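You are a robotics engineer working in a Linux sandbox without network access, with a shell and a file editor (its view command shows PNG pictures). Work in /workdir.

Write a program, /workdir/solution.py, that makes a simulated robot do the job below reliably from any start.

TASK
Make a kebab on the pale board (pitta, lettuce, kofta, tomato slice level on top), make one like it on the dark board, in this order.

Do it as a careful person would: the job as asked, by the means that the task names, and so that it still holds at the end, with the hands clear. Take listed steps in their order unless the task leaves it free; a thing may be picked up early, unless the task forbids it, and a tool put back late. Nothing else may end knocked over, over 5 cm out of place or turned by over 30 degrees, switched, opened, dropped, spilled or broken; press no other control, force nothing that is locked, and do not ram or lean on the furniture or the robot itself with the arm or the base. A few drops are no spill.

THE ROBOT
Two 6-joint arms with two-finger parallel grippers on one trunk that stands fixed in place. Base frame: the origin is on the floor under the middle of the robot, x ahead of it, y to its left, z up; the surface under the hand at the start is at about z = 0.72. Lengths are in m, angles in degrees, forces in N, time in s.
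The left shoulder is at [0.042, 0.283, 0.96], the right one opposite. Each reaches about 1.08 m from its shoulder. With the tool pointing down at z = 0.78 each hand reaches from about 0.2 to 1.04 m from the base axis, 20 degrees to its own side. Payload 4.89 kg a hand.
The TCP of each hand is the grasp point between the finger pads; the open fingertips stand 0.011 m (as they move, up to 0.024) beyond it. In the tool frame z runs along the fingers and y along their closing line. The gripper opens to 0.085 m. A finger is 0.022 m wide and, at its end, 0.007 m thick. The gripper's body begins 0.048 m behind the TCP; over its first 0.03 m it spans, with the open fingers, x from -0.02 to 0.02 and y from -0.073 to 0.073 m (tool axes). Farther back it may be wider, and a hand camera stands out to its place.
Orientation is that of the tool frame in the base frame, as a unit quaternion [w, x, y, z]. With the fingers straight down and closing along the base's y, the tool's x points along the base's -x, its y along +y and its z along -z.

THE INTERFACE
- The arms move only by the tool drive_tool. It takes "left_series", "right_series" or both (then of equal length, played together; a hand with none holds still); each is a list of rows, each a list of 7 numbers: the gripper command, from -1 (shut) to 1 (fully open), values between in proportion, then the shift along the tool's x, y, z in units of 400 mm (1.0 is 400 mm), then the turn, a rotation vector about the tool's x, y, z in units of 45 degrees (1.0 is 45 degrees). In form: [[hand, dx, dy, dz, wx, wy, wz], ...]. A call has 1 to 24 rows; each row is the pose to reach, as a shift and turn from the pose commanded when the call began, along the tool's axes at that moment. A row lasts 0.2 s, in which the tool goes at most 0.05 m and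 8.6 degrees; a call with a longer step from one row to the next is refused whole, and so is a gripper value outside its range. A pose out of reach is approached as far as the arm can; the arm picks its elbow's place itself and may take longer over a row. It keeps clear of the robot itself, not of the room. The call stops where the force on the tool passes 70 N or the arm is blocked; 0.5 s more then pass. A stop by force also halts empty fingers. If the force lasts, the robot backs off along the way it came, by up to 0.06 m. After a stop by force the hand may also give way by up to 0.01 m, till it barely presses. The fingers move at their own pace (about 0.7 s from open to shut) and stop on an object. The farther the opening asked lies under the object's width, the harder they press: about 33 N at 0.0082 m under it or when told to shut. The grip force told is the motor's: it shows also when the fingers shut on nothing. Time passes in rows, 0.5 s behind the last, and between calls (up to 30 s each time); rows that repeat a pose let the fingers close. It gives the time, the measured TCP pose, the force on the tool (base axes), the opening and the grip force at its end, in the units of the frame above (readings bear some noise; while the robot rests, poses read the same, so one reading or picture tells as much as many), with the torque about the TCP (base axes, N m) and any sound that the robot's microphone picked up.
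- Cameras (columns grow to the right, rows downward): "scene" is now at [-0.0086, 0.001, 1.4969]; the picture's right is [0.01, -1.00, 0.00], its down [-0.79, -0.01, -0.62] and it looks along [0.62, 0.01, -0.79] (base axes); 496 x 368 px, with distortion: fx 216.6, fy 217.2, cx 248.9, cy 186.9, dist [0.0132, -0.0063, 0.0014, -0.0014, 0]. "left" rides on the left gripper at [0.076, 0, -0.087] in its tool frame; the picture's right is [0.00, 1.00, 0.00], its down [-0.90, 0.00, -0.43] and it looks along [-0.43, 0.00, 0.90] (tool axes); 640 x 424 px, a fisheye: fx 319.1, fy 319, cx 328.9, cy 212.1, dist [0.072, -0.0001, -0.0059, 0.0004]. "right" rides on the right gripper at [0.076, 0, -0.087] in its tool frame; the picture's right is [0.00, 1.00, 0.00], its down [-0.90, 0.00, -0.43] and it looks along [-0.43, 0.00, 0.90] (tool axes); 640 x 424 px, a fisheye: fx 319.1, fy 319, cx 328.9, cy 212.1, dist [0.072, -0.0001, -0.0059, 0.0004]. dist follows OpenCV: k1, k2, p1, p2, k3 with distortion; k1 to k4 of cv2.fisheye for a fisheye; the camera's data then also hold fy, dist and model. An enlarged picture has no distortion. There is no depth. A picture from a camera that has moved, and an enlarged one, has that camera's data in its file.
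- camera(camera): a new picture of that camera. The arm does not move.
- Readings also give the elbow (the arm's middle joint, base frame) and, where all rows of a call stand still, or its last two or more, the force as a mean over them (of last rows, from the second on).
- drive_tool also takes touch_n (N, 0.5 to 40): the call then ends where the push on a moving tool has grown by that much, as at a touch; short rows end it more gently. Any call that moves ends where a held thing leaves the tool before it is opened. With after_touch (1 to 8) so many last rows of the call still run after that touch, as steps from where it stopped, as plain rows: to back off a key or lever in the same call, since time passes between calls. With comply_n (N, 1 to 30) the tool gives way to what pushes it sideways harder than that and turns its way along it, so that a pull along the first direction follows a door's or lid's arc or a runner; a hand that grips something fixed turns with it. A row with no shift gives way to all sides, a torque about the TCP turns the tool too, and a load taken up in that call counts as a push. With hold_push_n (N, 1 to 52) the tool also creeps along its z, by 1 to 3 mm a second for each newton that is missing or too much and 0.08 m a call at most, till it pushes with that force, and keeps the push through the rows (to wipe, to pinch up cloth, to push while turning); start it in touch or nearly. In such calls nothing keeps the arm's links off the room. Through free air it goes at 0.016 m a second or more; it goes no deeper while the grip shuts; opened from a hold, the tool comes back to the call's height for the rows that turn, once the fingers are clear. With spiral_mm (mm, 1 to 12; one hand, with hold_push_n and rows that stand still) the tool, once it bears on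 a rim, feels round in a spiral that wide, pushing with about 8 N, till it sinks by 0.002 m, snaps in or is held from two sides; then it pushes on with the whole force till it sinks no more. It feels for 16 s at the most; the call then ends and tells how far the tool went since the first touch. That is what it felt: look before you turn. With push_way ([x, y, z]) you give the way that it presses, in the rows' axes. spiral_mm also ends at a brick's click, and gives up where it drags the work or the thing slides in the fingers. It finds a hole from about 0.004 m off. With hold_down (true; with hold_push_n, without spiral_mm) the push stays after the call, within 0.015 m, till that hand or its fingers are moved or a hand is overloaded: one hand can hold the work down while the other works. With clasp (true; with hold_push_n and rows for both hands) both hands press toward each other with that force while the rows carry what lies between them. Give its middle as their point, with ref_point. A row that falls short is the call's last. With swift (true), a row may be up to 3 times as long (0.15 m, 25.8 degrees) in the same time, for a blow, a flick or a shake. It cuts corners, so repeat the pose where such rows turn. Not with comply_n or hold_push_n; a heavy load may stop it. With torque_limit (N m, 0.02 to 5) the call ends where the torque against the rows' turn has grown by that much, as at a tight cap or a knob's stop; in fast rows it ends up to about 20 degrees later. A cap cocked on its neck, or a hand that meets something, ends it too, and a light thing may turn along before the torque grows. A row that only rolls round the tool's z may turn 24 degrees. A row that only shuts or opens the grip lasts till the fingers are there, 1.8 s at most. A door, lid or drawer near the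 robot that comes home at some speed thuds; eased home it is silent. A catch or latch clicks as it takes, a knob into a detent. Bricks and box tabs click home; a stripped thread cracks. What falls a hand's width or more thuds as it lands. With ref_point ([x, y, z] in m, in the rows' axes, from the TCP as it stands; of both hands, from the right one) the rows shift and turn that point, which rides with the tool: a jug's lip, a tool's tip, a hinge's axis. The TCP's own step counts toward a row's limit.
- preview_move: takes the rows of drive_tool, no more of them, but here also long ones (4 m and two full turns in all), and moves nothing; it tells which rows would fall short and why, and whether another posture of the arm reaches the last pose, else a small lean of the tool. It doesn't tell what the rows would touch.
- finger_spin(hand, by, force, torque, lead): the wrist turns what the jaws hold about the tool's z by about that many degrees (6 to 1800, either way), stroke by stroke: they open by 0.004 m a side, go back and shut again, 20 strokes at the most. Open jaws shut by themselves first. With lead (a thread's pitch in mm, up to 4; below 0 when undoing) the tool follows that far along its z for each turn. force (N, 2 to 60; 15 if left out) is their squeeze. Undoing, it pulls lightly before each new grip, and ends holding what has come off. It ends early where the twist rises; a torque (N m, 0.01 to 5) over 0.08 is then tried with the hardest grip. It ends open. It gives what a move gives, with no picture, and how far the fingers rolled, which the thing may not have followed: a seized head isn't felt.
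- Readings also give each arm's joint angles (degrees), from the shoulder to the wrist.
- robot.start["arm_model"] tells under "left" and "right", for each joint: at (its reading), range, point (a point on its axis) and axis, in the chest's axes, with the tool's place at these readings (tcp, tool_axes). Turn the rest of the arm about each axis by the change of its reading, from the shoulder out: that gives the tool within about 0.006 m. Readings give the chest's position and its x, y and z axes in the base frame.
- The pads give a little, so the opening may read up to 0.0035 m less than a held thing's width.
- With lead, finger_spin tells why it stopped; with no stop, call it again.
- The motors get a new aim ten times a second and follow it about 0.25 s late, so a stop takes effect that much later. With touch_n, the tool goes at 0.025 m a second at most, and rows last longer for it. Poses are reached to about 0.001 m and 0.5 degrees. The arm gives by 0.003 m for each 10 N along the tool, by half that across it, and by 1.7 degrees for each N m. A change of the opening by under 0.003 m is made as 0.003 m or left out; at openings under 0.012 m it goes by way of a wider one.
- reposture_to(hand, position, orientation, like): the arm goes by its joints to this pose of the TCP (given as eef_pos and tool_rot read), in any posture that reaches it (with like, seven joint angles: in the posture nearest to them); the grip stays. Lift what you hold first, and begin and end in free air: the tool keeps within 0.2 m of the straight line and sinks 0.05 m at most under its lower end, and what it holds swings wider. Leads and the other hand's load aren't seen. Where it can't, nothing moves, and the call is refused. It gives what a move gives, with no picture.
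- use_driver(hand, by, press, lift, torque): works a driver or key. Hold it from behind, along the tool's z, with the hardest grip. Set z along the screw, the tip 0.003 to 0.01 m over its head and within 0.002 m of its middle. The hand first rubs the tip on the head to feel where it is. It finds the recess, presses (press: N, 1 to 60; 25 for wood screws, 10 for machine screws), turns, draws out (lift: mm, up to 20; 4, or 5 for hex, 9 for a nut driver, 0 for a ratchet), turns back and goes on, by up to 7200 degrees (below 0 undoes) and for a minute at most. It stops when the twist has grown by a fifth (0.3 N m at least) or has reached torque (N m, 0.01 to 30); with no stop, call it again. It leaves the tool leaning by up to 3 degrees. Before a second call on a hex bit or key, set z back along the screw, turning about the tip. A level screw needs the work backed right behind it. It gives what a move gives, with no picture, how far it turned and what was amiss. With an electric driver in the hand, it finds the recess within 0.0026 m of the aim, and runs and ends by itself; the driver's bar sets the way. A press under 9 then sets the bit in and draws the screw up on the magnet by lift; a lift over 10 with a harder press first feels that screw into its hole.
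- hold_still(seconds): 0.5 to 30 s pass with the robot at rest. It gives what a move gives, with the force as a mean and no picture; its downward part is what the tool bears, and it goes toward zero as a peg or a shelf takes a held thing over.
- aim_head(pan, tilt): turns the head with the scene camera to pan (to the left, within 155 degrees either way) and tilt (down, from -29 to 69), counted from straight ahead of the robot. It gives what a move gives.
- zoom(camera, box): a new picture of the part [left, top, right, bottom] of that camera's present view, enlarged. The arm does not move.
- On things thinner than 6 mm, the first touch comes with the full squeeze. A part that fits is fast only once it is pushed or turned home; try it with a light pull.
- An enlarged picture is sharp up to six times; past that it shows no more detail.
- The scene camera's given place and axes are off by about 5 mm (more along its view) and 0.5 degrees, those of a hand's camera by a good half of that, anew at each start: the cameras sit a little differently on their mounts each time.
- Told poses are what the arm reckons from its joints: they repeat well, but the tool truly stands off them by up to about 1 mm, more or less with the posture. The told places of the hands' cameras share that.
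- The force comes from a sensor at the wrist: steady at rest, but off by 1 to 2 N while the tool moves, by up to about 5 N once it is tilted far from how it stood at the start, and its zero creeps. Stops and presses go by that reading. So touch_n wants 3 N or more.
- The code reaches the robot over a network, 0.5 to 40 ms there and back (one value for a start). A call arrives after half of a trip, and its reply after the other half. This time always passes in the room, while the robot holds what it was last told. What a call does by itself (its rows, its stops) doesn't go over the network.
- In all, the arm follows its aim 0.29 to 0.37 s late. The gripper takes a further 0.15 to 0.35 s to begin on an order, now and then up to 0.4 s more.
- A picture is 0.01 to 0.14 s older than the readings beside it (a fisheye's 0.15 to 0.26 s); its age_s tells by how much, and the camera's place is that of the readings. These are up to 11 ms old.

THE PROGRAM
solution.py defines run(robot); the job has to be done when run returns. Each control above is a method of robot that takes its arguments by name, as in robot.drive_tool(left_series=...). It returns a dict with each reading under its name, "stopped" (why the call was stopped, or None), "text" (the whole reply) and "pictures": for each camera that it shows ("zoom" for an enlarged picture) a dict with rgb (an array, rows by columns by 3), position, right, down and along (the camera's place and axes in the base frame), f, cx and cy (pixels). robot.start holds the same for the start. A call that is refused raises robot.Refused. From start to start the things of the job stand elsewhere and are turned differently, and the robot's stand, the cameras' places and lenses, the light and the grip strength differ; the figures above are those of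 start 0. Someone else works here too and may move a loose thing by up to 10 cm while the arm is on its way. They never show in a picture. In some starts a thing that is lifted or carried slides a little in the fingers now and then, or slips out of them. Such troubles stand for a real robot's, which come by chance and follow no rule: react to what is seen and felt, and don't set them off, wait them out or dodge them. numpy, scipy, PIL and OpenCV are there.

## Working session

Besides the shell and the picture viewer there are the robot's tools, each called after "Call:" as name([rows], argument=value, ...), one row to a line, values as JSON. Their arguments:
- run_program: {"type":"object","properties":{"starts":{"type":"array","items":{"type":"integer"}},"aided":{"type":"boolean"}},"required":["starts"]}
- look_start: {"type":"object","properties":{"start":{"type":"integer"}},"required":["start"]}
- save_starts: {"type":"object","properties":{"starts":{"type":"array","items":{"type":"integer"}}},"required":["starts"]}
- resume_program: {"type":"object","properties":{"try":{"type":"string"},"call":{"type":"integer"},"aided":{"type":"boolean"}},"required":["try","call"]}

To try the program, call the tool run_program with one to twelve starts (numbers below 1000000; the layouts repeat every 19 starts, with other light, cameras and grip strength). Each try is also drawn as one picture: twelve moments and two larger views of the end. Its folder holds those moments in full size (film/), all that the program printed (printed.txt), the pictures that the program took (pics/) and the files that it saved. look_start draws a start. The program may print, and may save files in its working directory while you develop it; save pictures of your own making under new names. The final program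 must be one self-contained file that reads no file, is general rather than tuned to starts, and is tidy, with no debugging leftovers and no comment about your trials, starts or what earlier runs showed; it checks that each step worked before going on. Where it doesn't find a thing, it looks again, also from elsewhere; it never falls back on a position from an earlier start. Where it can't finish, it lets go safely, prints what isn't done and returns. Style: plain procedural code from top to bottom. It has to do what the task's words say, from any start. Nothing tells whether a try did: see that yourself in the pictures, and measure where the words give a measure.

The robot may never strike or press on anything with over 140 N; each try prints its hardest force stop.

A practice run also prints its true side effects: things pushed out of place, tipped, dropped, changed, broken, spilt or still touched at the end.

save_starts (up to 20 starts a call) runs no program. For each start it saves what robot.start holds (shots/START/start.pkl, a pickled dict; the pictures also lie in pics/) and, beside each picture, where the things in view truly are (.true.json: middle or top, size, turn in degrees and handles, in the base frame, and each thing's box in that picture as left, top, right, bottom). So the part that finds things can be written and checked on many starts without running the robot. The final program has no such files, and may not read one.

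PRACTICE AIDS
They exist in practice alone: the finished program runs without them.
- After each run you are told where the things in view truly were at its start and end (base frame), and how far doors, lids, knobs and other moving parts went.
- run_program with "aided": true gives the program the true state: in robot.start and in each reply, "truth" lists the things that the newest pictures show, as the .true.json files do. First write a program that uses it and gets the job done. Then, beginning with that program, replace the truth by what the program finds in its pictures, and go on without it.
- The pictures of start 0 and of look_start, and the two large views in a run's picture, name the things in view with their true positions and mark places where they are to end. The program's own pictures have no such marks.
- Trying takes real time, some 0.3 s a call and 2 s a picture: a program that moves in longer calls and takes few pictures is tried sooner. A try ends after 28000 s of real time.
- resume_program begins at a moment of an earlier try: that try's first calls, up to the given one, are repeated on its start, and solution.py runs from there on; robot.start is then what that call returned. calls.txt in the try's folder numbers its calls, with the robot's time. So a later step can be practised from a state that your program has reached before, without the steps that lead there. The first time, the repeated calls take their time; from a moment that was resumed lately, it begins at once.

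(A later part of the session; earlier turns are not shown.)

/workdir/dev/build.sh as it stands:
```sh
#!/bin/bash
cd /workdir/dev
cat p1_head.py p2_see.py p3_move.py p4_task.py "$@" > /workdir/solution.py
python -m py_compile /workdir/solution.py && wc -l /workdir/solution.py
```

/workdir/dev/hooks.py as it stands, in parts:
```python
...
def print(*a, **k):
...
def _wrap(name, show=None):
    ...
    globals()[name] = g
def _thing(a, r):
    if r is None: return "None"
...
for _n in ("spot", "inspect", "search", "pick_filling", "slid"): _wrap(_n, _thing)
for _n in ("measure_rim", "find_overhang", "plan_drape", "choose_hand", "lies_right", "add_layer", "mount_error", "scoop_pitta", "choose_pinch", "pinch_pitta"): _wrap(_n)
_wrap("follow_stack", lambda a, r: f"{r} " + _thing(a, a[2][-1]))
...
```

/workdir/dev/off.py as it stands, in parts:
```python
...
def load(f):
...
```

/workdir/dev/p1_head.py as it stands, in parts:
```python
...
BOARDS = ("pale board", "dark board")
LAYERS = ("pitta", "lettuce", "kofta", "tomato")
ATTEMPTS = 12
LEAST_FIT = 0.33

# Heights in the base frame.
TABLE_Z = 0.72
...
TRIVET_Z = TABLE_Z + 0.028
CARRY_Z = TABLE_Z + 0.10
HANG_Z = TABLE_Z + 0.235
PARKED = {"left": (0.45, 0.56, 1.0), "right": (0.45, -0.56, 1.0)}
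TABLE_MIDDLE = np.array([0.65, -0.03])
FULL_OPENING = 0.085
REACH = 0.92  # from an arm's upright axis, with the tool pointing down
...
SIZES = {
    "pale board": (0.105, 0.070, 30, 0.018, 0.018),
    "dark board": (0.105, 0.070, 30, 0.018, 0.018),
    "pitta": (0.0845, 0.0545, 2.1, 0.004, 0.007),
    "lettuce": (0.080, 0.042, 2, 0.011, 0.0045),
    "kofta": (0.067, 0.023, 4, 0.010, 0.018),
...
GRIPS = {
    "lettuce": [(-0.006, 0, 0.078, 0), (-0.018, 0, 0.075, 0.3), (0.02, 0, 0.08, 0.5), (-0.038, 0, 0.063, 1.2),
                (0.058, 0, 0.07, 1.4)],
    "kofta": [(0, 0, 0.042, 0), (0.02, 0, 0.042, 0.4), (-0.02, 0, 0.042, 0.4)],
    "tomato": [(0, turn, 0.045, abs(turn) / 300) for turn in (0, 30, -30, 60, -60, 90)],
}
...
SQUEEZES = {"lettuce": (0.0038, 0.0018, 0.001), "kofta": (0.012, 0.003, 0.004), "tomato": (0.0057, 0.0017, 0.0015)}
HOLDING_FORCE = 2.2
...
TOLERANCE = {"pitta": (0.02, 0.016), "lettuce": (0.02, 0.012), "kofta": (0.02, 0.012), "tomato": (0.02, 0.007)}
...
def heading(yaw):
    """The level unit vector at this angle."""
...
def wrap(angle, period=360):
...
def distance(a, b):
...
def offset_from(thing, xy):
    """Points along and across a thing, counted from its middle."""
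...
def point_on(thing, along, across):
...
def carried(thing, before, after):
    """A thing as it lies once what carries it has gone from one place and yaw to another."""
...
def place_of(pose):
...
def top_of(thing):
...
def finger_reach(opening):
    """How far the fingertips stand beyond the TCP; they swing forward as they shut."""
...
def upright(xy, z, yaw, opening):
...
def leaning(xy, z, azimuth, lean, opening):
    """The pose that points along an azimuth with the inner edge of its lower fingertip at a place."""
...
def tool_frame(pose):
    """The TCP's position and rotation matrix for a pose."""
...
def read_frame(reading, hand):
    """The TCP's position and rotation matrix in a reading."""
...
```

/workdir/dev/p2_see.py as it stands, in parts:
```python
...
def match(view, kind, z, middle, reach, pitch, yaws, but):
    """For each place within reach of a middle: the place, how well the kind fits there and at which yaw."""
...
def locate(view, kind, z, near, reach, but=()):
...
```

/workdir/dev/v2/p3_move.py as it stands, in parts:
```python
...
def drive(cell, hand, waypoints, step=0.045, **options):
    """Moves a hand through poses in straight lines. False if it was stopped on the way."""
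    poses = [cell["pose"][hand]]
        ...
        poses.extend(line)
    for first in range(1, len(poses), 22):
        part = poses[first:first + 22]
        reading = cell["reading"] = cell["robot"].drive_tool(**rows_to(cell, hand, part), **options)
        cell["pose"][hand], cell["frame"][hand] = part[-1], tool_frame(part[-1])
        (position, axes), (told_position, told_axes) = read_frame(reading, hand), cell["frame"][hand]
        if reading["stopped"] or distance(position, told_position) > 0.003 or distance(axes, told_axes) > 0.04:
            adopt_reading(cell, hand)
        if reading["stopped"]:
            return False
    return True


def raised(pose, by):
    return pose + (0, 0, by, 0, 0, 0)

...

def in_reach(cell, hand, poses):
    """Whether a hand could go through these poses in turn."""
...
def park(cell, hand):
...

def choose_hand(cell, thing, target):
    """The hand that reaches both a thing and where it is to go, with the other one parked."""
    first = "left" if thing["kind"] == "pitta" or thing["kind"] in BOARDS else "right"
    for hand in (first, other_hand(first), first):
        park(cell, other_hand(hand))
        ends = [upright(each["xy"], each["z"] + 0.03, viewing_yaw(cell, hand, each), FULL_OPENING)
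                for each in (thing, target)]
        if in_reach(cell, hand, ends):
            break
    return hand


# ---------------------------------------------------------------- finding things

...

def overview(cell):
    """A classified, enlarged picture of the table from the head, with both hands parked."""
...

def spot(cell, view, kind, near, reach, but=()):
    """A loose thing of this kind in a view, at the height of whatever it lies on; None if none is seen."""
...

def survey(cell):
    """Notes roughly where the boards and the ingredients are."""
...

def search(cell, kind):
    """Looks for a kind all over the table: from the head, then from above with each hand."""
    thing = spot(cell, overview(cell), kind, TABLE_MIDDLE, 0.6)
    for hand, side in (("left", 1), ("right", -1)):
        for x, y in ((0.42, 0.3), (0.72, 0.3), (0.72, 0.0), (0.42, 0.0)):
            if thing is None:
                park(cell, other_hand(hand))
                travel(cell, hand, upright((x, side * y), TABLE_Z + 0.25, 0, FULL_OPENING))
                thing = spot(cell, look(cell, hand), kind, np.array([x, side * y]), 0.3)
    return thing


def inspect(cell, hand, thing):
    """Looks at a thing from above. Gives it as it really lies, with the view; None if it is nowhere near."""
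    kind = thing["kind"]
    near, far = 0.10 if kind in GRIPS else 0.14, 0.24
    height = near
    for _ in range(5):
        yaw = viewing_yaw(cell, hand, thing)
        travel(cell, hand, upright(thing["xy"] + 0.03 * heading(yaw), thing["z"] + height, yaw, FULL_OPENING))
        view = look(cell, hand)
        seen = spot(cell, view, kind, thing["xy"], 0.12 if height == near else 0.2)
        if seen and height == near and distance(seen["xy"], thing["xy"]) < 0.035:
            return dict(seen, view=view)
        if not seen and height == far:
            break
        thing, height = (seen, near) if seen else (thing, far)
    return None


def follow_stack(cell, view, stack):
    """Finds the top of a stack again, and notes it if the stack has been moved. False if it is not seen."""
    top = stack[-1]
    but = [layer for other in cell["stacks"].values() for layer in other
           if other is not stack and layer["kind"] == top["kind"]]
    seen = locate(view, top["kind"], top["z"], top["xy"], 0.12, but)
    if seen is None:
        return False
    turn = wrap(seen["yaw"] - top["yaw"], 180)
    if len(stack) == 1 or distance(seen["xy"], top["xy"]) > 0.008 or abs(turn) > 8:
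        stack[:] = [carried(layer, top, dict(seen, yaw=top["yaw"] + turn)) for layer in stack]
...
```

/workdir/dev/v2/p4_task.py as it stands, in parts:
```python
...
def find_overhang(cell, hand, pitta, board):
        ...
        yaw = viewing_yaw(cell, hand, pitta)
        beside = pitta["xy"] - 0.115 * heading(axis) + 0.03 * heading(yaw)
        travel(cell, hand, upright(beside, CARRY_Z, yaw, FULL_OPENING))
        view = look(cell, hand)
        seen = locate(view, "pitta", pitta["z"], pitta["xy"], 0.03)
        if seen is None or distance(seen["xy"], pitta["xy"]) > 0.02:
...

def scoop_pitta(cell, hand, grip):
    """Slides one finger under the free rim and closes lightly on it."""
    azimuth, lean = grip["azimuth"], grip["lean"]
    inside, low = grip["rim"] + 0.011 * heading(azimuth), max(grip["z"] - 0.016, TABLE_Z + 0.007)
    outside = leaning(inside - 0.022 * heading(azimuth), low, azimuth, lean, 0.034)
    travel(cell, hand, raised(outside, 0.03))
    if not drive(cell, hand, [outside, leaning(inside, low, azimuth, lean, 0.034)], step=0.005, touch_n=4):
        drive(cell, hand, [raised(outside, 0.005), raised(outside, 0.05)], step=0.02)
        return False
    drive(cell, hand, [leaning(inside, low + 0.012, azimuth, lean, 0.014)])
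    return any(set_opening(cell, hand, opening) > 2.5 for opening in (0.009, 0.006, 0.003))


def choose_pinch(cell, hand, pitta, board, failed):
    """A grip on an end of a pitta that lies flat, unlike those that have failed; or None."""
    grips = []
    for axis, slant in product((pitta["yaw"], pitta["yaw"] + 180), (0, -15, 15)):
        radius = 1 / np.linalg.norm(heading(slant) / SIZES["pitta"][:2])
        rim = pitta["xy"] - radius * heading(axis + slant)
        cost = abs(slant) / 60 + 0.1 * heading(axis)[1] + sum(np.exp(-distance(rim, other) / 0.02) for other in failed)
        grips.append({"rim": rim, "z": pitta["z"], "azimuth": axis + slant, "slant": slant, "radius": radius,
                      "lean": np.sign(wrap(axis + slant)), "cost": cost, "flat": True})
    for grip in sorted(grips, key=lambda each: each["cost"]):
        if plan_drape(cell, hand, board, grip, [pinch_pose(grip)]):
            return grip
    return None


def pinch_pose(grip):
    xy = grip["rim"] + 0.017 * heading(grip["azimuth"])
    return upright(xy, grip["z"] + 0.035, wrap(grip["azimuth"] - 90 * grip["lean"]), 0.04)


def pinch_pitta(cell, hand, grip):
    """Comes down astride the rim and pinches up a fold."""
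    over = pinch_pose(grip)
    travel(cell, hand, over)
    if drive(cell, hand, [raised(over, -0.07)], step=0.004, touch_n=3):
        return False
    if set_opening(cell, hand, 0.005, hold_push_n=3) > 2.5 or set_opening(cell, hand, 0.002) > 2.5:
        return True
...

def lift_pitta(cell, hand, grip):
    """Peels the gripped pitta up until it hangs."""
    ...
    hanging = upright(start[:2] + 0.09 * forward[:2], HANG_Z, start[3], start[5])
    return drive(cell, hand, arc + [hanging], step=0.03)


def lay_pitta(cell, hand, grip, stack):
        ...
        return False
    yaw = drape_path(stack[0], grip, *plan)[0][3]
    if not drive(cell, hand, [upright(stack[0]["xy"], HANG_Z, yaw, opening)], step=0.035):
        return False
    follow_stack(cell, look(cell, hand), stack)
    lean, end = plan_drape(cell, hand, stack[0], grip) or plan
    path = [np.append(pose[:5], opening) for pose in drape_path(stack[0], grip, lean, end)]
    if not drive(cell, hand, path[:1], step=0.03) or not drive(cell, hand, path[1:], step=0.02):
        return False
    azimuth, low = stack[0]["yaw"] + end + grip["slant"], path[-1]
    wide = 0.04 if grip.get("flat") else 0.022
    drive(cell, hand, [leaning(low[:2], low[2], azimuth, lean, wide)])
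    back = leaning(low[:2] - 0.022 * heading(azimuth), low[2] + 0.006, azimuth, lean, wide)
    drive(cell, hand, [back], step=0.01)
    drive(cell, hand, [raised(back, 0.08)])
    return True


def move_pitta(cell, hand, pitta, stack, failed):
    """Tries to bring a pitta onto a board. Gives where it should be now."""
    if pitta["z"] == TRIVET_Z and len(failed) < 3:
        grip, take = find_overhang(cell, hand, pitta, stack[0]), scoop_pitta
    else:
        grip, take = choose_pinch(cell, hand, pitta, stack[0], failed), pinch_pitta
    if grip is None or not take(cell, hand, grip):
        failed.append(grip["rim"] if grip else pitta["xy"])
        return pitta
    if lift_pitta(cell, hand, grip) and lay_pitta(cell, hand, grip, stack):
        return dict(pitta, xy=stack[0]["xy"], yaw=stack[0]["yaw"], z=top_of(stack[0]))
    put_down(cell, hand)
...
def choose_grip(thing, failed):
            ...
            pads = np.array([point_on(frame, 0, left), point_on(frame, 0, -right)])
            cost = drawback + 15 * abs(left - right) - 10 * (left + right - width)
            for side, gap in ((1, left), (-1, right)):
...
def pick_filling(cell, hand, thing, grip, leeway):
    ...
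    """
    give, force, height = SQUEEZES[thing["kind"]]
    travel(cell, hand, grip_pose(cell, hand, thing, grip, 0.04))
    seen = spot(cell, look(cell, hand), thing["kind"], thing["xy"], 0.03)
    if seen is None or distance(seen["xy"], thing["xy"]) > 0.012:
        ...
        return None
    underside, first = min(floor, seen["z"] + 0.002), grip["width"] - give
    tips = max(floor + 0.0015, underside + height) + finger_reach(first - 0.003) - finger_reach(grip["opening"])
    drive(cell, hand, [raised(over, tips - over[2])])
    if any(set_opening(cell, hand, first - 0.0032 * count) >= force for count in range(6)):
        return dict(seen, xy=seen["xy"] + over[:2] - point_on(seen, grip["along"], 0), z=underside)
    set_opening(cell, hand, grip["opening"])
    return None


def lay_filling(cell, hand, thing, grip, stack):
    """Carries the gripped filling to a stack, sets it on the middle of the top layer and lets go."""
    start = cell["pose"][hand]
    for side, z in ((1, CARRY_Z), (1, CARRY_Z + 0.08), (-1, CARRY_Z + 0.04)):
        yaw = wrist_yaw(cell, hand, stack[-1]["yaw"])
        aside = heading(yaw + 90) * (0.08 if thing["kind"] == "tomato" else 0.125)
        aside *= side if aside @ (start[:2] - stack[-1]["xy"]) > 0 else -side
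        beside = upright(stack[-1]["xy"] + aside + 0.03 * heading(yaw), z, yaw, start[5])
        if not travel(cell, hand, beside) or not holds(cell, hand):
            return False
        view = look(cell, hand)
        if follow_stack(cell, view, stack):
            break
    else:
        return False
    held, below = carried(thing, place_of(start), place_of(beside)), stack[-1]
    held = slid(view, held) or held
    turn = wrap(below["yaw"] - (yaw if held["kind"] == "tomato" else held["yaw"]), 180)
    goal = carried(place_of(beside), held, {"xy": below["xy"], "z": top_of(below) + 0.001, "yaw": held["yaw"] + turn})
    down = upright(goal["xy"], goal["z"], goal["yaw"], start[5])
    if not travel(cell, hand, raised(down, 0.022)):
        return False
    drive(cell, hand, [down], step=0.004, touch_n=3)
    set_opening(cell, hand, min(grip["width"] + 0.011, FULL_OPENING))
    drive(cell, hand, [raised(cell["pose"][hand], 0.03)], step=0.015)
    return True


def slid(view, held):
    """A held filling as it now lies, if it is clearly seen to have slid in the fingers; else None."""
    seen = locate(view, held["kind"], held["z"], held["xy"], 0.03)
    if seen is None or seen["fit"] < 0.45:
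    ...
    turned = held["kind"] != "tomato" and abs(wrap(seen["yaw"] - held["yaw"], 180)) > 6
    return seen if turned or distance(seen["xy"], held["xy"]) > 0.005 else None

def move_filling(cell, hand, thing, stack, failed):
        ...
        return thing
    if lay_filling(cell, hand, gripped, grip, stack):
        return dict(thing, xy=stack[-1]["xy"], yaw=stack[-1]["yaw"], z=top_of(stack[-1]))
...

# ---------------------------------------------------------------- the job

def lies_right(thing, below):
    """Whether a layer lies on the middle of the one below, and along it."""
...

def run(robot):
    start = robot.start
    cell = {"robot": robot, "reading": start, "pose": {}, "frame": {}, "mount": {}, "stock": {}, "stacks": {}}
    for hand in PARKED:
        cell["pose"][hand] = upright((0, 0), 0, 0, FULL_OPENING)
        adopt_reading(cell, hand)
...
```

```bash
cd /workdir/dev; cat > ed.py <<'E'
def sub(f,a,b,n=1):
    s=open(f).read(); assert s.count(a)>=1,(f,a); open(f,'w').write(s.replace(a,b) if n==0 else s.replace(a,b,n))
def between(f,a,b,new):
    s=open(f).read(); i=s.index(a); j=s.index(b,i) if b else len(s); open(f,'w').write(s[:i]+new+s[j:])
E
python - <<'E'
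from ed import *
sub('p1_head.py','LEAST_FIT = 0.33\n','LEAST_FIT = 0.33\nFLAT_PITTA_AREA = (0.0127, 0.017)\n')
f='p3_move.py'
between(f,'    for first in range(1, len(poses), 22):','def raised','''    for first in range(1, len(poses), 22):
        part = poses[max(first - 1, 1):first + 22]
        reading = cell["reading"] = cell["robot"].drive_tool(**rows_to(cell, hand, part), **options)
        cell["pose"][hand], cell["frame"][hand] = part[-1], tool_frame(part[-1])
        (position, axes), (told_position, told_axes) = read_frame(reading, hand), cell["frame"][hand]
        short, askew = distance(position, told_position), distance(axes, told_axes)
        if reading["stopped"] or short > 0.003 or askew > 0.04:
            adopt_reading(cell, hand)
        if reading["stopped"] or short > 0.015 or askew > 0.15:
            return False
    return True


''')
sub(f,'False if it was stopped on the way."""','False if it was stopped or fell short."""')
between(f,'def choose_hand','# ---------------------------------------------------------------- finding','''def choose_hand(cell, thing, target):
    """The hand that best reaches both a thing and where it is to go, with the other one parked."""
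    stretch = {hand: max(distance(cell["axis"][hand], each["xy"]) for each in (thing, target)) for hand in PARKED}
    hand = "left" if thing["kind"] == "pitta" else "right"
    if stretch[hand] > REACH - 0.07:
        hand = min(stretch, key=stretch.get)
    park(cell, other_hand(hand))
    return hand


''')
sub(f,'''def overview(cell):''','''def look_from(cell, hand, xy, z, yaw, opening=FULL_OPENING):
    """A classified picture with the fingertips at a place, or as near to it as the arm easily reaches."""
    out = xy - cell["axis"][hand]
    out *= min(1, (REACH - 0.01 - 0.25 * (z - TABLE_Z)) / np.linalg.norm(out))
    travel(cell, hand, upright(cell["axis"][hand] + out, z, yaw, opening))
    return look(cell, hand)


def overview(cell):''')
between(f,'def spot(','def survey','''def settle(cell, view, kind, near, reach, but):
    """The outline of this kind that fits best near a place, at the height of whatever it lies on; or None."""
    expected = stack_height(cell, kind, near)
    heights = floor_heights(kind) + (() if expected is None else (expected,))
    found = [thing for thing in (locate(view, kind, z, near, reach, but) for z in heights) if thing]
    if not found:
        return None
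    thing = max(found, key=lambda each: each["fit"] - distance(each["xy"], near) * 0.25 / max(reach, 0.12))
    z = stack_height(cell, kind, thing["xy"])
    if z is None and thing["z"] not in floor_heights(kind):
        z = floor_heights(kind)[-1]
    return thing if z in (None, thing["z"]) else locate(view, kind, z, thing["xy"], 0.03, but)


def spot(cell, view, kind, near, reach, but=()):
    """A loose thing of this kind in a view, or None. A pitta that does not lie flat is given with its "rim"."""
    but = [*but, *(layer for stack in cell["stacks"].values() for layer in stack[1:] if layer["kind"] == kind)]
    if kind != "pitta":
        return settle(cell, view, kind, near, reach, but)
    bread = find_bread(view, TABLE_Z + 0.02, near, reach, but)
    flat = bread and settle(cell, view, kind, bread["xy"], 0.04, but)
    if flat is None or flat["fit"] < 0.45:
        return bread
    scale = (view["position"][2] - flat["z"] - SIZES[kind][3]) / (view["position"][2] - bread["z"])
    return flat if FLAT_PITTA_AREA[0] < bread["area"] * scale ** 2 < FLAT_PITTA_AREA[1] else bread


''')
between(f,'def survey','def follow_stack','''def search(cell, kind):
    """Looks all over the table for one of a kind that is not in the stock: from the head, then with each hand."""
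    known = cell["stock"].get(kind, ())
    thing = spot(cell, overview(cell), kind, TABLE_MIDDLE, 0.6, known)
    for hand, side in (("left", 1), ("right", -1)):
        for x, y in ((0.42, 0.3), (0.72, 0.3), (0.72, 0.0), (0.42, 0.0)):
            if thing is None:
                park(cell, other_hand(hand))
                place = np.array([x, side * y])
                thing = spot(cell, look_from(cell, hand, place, TABLE_Z + 0.25, 0), kind, place, 0.3, known)
    return thing


def survey(cell):
    """Notes roughly where the ingredients and the boards are."""
    view = overview(cell)
    for kind in LAYERS:
        cell["stock"][kind] = []
        for _ in BOARDS:
            thing = locate(view, kind, floor_heights(kind)[0], TABLE_MIDDLE, 0.6, cell["stock"][kind])
            if thing:
                cell["stock"][kind].append(thing)
    for kind in BOARDS:
        board = locate(view, kind, TABLE_Z, TABLE_MIDDLE, 0.6) or search(cell, kind)
        cell["stacks"][kind] = [board] if board else []


def inspect(cell, hand, thing):
    """Looks at a thing from above. Gives it as it really lies, with the view; None if it is nowhere near."""
    kind = thing["kind"]
    near, far = 0.10 if kind in GRIPS else 0.14, 0.24
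    height = near
    for _ in range(5):
        yaw = viewing_yaw(cell, hand, thing)
        view = look_from(cell, hand, thing["xy"] + 0.03 * heading(yaw), thing["z"] + height, yaw)
        seen = spot(cell, view, kind, thing["xy"], 0.12 if height == near else 0.2)
        if seen and height == near and distance(seen["xy"], thing["xy"]) < 0.035:
            return dict(seen, view=view)
        if not seen and height == far:
            break
        thing, height = (seen, near) if seen else (thing, far)
    return None


''')
sub(f,'def follow_stack(cell, view, stack):','def follow_stack(cell, view, stack, reach=0.12):')
sub(f,'top["xy"], 0.12, but)','top["xy"], reach, but)')

f='p4_task.py'
sub(f,'''        beside = pitta["xy"] - 0.115 * heading(axis) + 0.03 * heading(yaw)
        travel(cell, hand, upright(beside, CARRY_Z, yaw, FULL_OPENING))
        view = look(cell, hand)
''','''        view = look_from(cell, hand, pitta["xy"] - 0.115 * heading(axis) + 0.03 * heading(yaw), CARRY_Z, yaw)
''')
between(f,'def scoop_pitta','def lift_pitta','''def scoop_pitta(cell, hand, grip):
    """Slides one finger under the free rim, brings it up level with the trivet and closes on the rim."""
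    azimuth, lean = grip["azimuth"], grip["lean"]
    inside, low = grip["rim"] + 0.011 * heading(azimuth), max(grip["z"] - 0.016, TABLE_Z + 0.007)
    outside = leaning(inside - 0.022 * heading(azimuth), low, azimuth, lean, 0.052)
    if not travel(cell, hand, raised(outside, 0.03)):
        return False
    if not drive(cell, hand, [outside, leaning(inside, low, azimuth, lean, 0.052)], step=0.005, touch_n=4):
        drive(cell, hand, [raised(outside, 0.005), raised(outside, 0.05)], step=0.02)
        return False
    drive(cell, hand, [leaning(inside, low + 0.008, azimuth, lean, 0.034)])
    drive(cell, hand, [leaning(inside, TRIVET_Z - 0.002, azimuth, lean, 0.016)])
    if squeeze(cell, hand, (0.003, 0.0015), 0.016):
        return True
    drive(cell, hand, [raised(outside, 0.01), raised(outside, 0.05)], step=0.02)
    return False


def choose_pinch(cell, hand, pitta, board, failed):
    """A grip on an end of a flat pitta, or on a far corner of a folded one, unlike those that have failed."""
    grips = []
    if "rim" in pitta:
        for rim in pitta["rim"][::6]:
            x, y = pitta["xy"] - rim
            grips.append({"rim": rim, "azimuth": np.degrees(np.arctan2(y, x)), "slant": 0,
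                          "radius": SIZES["pitta"][0], "cost": -15 * np.hypot(x, y)})
    else:
        for axis, slant in product((pitta["yaw"], pitta["yaw"] + 180), (0, -15, 15)):
            radius = 1 / np.linalg.norm(heading(slant) / SIZES["pitta"][:2])
            grips.append({"rim": pitta["xy"] - radius * heading(axis + slant), "azimuth": axis + slant, "slant": slant,
                          "radius": radius, "cost": abs(slant) / 60 + 0.1 * heading(axis)[1]})
    for grip in grips:
        grip.update(z=pitta["z"], lean=np.copysign(1, wrap(grip["azimuth"])))
        grip["cost"] += sum(np.exp(-distance(grip["rim"], other) / 0.02) for other in failed)
    for grip in sorted(grips, key=lambda each: each["cost"]):
        if plan_drape(cell, hand, board, grip, [pinch_pose(grip)]):
            return grip
    return None


def pinch_pose(grip):
    xy = grip["rim"] + 0.017 * heading(grip["azimuth"])
    return upright(xy, grip["z"] + 0.045, wrap(grip["azimuth"] - 90 * grip["lean"]), 0.04)


def pinch_pitta(cell, hand, grip):
    """Comes down astride the rim and pinches up a fold."""
    over = pinch_pose(grip)
    if not travel(cell, hand, over) or drive(cell, hand, [raised(over, -0.08)], step=0.004, touch_n=3):
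        return False
    return squeeze(cell, hand, (0.003,), over[5], hold_push_n=3)


''')
sub(f,'    return drive(cell, hand, arc + [hanging], step=0.03)\n','    return drive(cell, hand, arc + [hanging], step=0.03) and holds(cell, hand)\n')
between(f,'    yaw = drape_path(stack[0], grip, *plan)[0][3]','def move_pitta','''    yaw = drape_path(stack[0], grip, *plan)[0][3]
    for _ in range(3):
        above = upright(stack[0]["xy"], HANG_Z, yaw, opening)
        if not drive(cell, hand, [above], step=0.035) or not holds(cell, hand):
            return False
        if follow_stack(cell, look(cell, hand), stack, 0.15) and distance(stack[0]["xy"], above[:2]) < 0.04:
            break
    lean, end = plan_drape(cell, hand, stack[0], grip) or plan
    path = [np.append(pose[:5], opening) for pose in drape_path(stack[0], grip, lean, end)]
    if not drive(cell, hand, path[:1], step=0.03) or not drive(cell, hand, path[1:], step=0.02):
        return False
    azimuth, low = stack[0]["yaw"] + end + grip["slant"], path[-1]
    wide = 0.022 if abs(grip["lean"]) > 1 else 0.04
    drive(cell, hand, [leaning(low[:2], low[2], azimuth, lean, wide)])
    back = leaning(low[:2] - 0.036 * heading(azimuth), low[2] + 0.006, azimuth, lean, wide)
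    drive(cell, hand, [back], step=0.01)
    drive(cell, hand, [raised(back, 0.08)])
    return True


''')
sub(f,'if pitta["z"] == TRIVET_Z and len(failed) < 3:','if pitta["z"] == TRIVET_Z and len(failed) < 4:')
sub(f,'''    if grip is None or not take(cell, hand, grip):
        failed.append(grip["rim"] if grip else pitta["xy"])
        return pitta
''','''    failed.append(grip["rim"] if grip else pitta["xy"])
    if grip is None or not take(cell, hand, grip):
        return pitta
''')
sub(f,'''    give, force, height = SQUEEZES[thing["kind"]]
    travel(cell, hand, grip_pose(cell, hand, thing, grip, 0.04))
''','''    give, deeper, height = SQUEEZES[thing["kind"]]
    travel(cell, hand, grip_pose(cell, hand, thing, grip, 0.04))
''')
sub(f,'''    travel(cell, hand, over)
    touched = not drive''','''    if not travel(cell, hand, over):
        return None
    touched = not drive''')
between(f,'    underside, first = min(floor','def slid','''    underside, first = min(floor, seen["z"] + 0.002), grip["width"] - give
    tips = max(floor + 0.001, underside + height) + finger_reach(first - deeper) - finger_reach(grip["opening"])
    drive(cell, hand, [raised(over, tips - over[2])])
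    if squeeze(cell, hand, first - deeper * np.arange(5), grip["opening"]):
        return dict(seen, xy=seen["xy"] + over[:2] - point_on(seen, grip["along"], 0), z=underside)
    return None


def approach_stack(cell, hand, thing, stack):
    """Carries a filling to the side of a stack and finds the stack again. Gives the view, or None."""
    start = cell["pose"][hand]
    for side, z in ((1, CARRY_Z), (1, CARRY_Z + 0.06), (-1, CARRY_Z + 0.12), (1, CARRY_Z + 0.03), (-1, CARRY_Z)):
        top = stack[-1]
        yaw = wrist_yaw(cell, hand, top["yaw"])
        aside = heading(yaw + 90) * (0.08 if thing["kind"] == "tomato" else 0.125)
        aside *= side if aside @ (start[:2] - top["xy"]) > 0 else -side
        view = look_from(cell, hand, top["xy"] + aside + 0.03 * heading(yaw), z, yaw, start[5])
        if not holds(cell, hand):
            return None
        if follow_stack(cell, view, stack, 0.15) and distance(stack[-1]["xy"], top["xy"]) < 0.03:
            return view
    return None


def lay_filling(cell, hand, thing, grip, stack):
    """Carries the gripped filling to a stack, sets it on the middle of the top layer and lets go."""
    start = cell["pose"][hand]
    view = approach_stack(cell, hand, thing, stack)
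    if view is None:
        return False
    beside, below = cell["pose"][hand], stack[-1]
    held = carried(thing, place_of(start), place_of(beside))
    held = slid(view, held) or held
    turn = wrap(below["yaw"] - (beside[3] if held["kind"] == "tomato" else held["yaw"]), 180)
    goal = carried(place_of(beside), held, {"xy": below["xy"], "z": top_of(below) + 0.001, "yaw": held["yaw"] + turn})
    down = upright(goal["xy"], goal["z"], goal["yaw"], start[5])
    if not travel(cell, hand, raised(down, 0.022)) or not holds(cell, hand):
        return False
    drive(cell, hand, [down], step=0.004, touch_n=3)
    set_opening(cell, hand, min(grip["width"] + 0.011, FULL_OPENING))
    drive(cell, hand, [raised(cell["pose"][hand], 0.03)], step=0.015)
    return True


''')
sub(f,'held["xy"]) > 0.005 else None','held["xy"]) > 0.007 else None')
between(f,'    if lay_filling(cell, hand, gripped, grip, stack):','# ---------------------------------------------------------------- the job','''    picked_at = cell["pose"][hand]
    if lay_filling(cell, hand, gripped, grip, stack):
        return dict(thing, xy=stack[-1]["xy"], yaw=stack[-1]["yaw"], z=top_of(stack[-1]))
    if holds(cell, hand):
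        travel(cell, hand, raised(picked_at, 0.02))
        put_down(cell, hand)
    return dict(thing, xy=cell["pose"][hand][:2], yaw=cell["pose"][hand][3])


''')
between(f,'def lies_right','def run(robot)','''def lies_right(thing, below, slack):
    """Whether a layer lies flat on the middle of the one below, and along it."""
    centred = np.all(np.abs(offset_from(below, thing["xy"])) <= slack * np.array(TOLERANCE[thing["kind"]]))
    aligned = thing["kind"] == "tomato" or abs(wrap(thing["yaw"] - below["yaw"], 180)) < 20 * slack
    return centred and aligned and "rim" not in thing


def add_layer(cell, kind, stack):
    """Puts one ingredient on a stack, until it is seen to lie right there."""
    stock = cell["stock"][kind]
    thing, failed = stock.pop(0) if stock else None, []
    for attempt in range(ATTEMPTS + 1):
        thing = thing or search(cell, kind) or (stock.pop(0) if stock else None)
        if thing is None:
            return False
        hand = choose_hand(cell, thing, stack[-1])
        thing = inspect(cell, hand, thing)
        if thing and lies_right(thing, stack[-1], max(1, 0.8 + attempt / ATTEMPTS)):
            stack.append(thing)
            return True
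        if thing and attempt < ATTEMPTS:
            thing = (move_pitta if kind == "pitta" else move_filling)(cell, hand, thing, stack, failed)
    return False


def make_kebabs(cell):
    """Gives what is not done, or None."""
    survey(cell)
    for board in BOARDS:
        stack = cell["stacks"][board]
        if not stack:
            return f"the {board} was not found"
        for kind in LAYERS:
            if not add_layer(cell, kind, stack):
                return f"the kebab on the {board} lacks its {kind} and all that comes after it"
    return None


''')
sub(f,'''    cell = {"robot": robot, "reading": start, "pose": {}, "frame": {}, "mount": {}, "stock": {}, "stacks": {}}
    for hand in PARKED:
''','''    cell = {"robot": robot, "reading": start, "axis": {}, "pose": {}, "frame": {}, "mount": {},
            "stock": {}, "stacks": {}}
    for hand in PARKED:
        cell["axis"][hand] = np.add(start["chest position"], start["arm_model"][hand]["point"][0])[:2]
''')
sub('p3_move.py','def in_reach(','''def squeeze(cell, hand, openings, free, **options):
    """Closes the fingers to each of these openings in turn, from a free one, until they hold something."""
    for opening in openings:
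        if set_opening(cell, hand, opening, **options) >= HOLDING_FORCE:
            return True
        set_opening(cell, hand, free)
    return False


def in_reach(''')
sub(f,'''            cost = drawback + 15''','''            cost = drawback + 15''')
E
python - <<'E'
import pickle
s=pickle.load(open('/workdir/shots/4/start.pkl','rb')); print([k for k in s])
E
sed -i 's/"choose_pinch", "pinch_pitta"/"pinch_pitta"/; s/^def _thing(a, r):/def _thing(a, r):\n    if r and "rim" in r: return f"HEAP {r[\x27xy\x27]} area {r[\x27area\x27]:.4f}"/' hooks.py
echo '_wrap("choose_pinch", lambda a, r: r and f"{r[\x27rim\x27]} az {r[\x27azimuth\x27]:.0f}")' | sed "s/\\\\x27/'/g" >> hooks.py; ./build.sh hooks.py; tail -8 hooks.py
```

```text
['stopped', 'text', 't', 'left_eef_pos', 'left_tool_rot', 'left_force', 'left_moment', 'left_width', 'left_grip_force', 'left_joint angles', 'left_elbow', 'right_eef_pos', 'right_tool_rot', 'right_force', 'right_moment', 'right_width', 'right_grip_force', 'right_joint angles', 'right_elbow', 'chest position', 'chest axes', 'head pan, tilt', 'pictures', 'arm_model']
995 /workdir/solution.py
for _n in ("measure_rim", "find_overhang", "plan_drape", "choose_hand", "lies_right", "add_layer", "mount_error", "scoop_pitta", "pinch_pitta"): _wrap(_n)
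_wrap("follow_stack", lambda a, r: f"{r} " + _thing(a, a[2][-1]))
_wrap("survey", lambda a, r: "\n   ".join([""] + [_thing(a, t) for v in [*a[0]["stock"].values(), *a[0]["stacks"].values()] for t in v]))
_run = run
def run(robot):
    _note(robot.start); t0 = _time.time()
    _run(_Robot(robot)); print("real", t0, _time.time() - t0, "robot", _D["t"])
_wrap("choose_pinch", lambda a, r: r and f"{r['rim']} az {r['azimuth']:.0f}")
```

```bash
cd /workdir/dev; cat > sm.py <<'E'
import re,glob,sys,os
for d in sorted(glob.glob('/workdir/runs/'+sys.argv[1]),key=lambda d:(d.split('_start')[0],int(d.split('start')[-1]))):
    L=open(d+'/log.txt').read().split('\n'); out=[]; cur=''; gf=w=None; n=0; prev=''
    for l in L:
        m=re.match(r'\s+#(\d+) t=([\d.]+) ([lr]) rows.* w ([\d.]+) gf ([\d.]+)',l)
        if m:
            n=m[1]; w,gf=m[4],m[5]
            if 'held thing left' in l: cur+=f' LOST#{n}'
            elif 'STOP' in l and 'force on the tool changed' not in l: cur+=f' STOP#{n}'
            if 'SOUND' in l: cur+=f' SOUND#{n}'
        elif l.startswith(' squeeze:'): cur+=f" {gf}N" if 'True' in l else f' nogrip#{n}'
        elif l.startswith((' scoop_pitta: False',' pinch_pitta: False',' pick_filling: None')): cur+=f' miss#{n}'
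        elif l.startswith(' pinch_pitta: True'): cur+='(pinch)'
        elif l.startswith(' inspect: HEAP'): cur+=f' heap#{n}'
        elif l.startswith(' inspect: None'): cur+=f' gone#{n}'
        elif l.startswith(' search:'): cur+=' search'+('0' if 'None' in l else '')
        elif l.startswith(' find_overhang: None'): cur+=' noover'
        elif l.startswith(' follow_stack: False'): cur+=f' nostack#{n}'
        elif l.startswith(' slid:') and 'None' not in l: cur+=' slid'
        elif l.startswith(' lift_pitta: False'): cur+=f' liftfail#{n}'
        elif l.startswith(' approach_stack: False'): cur+=f' carryfail#{n}'
        elif l.startswith(' add_layer'): out.append(cur.strip()); cur=''
        elif l.startswith(('Not done','Traceback')): cur+=' '+l[:60]
        elif l.startswith('real'): cur+=' t='+l.split()[-1]
    print(d[14:],' | '.join(out+[cur.strip()]))
E
cat >> hooks.py <<'E'
_wrap("squeeze"); _wrap("lift_pitta"); _wrap("approach_stack", lambda a, r: r is not None)
E
./build.sh hooks.py
```

```text
996 /workdir/solution.py
```

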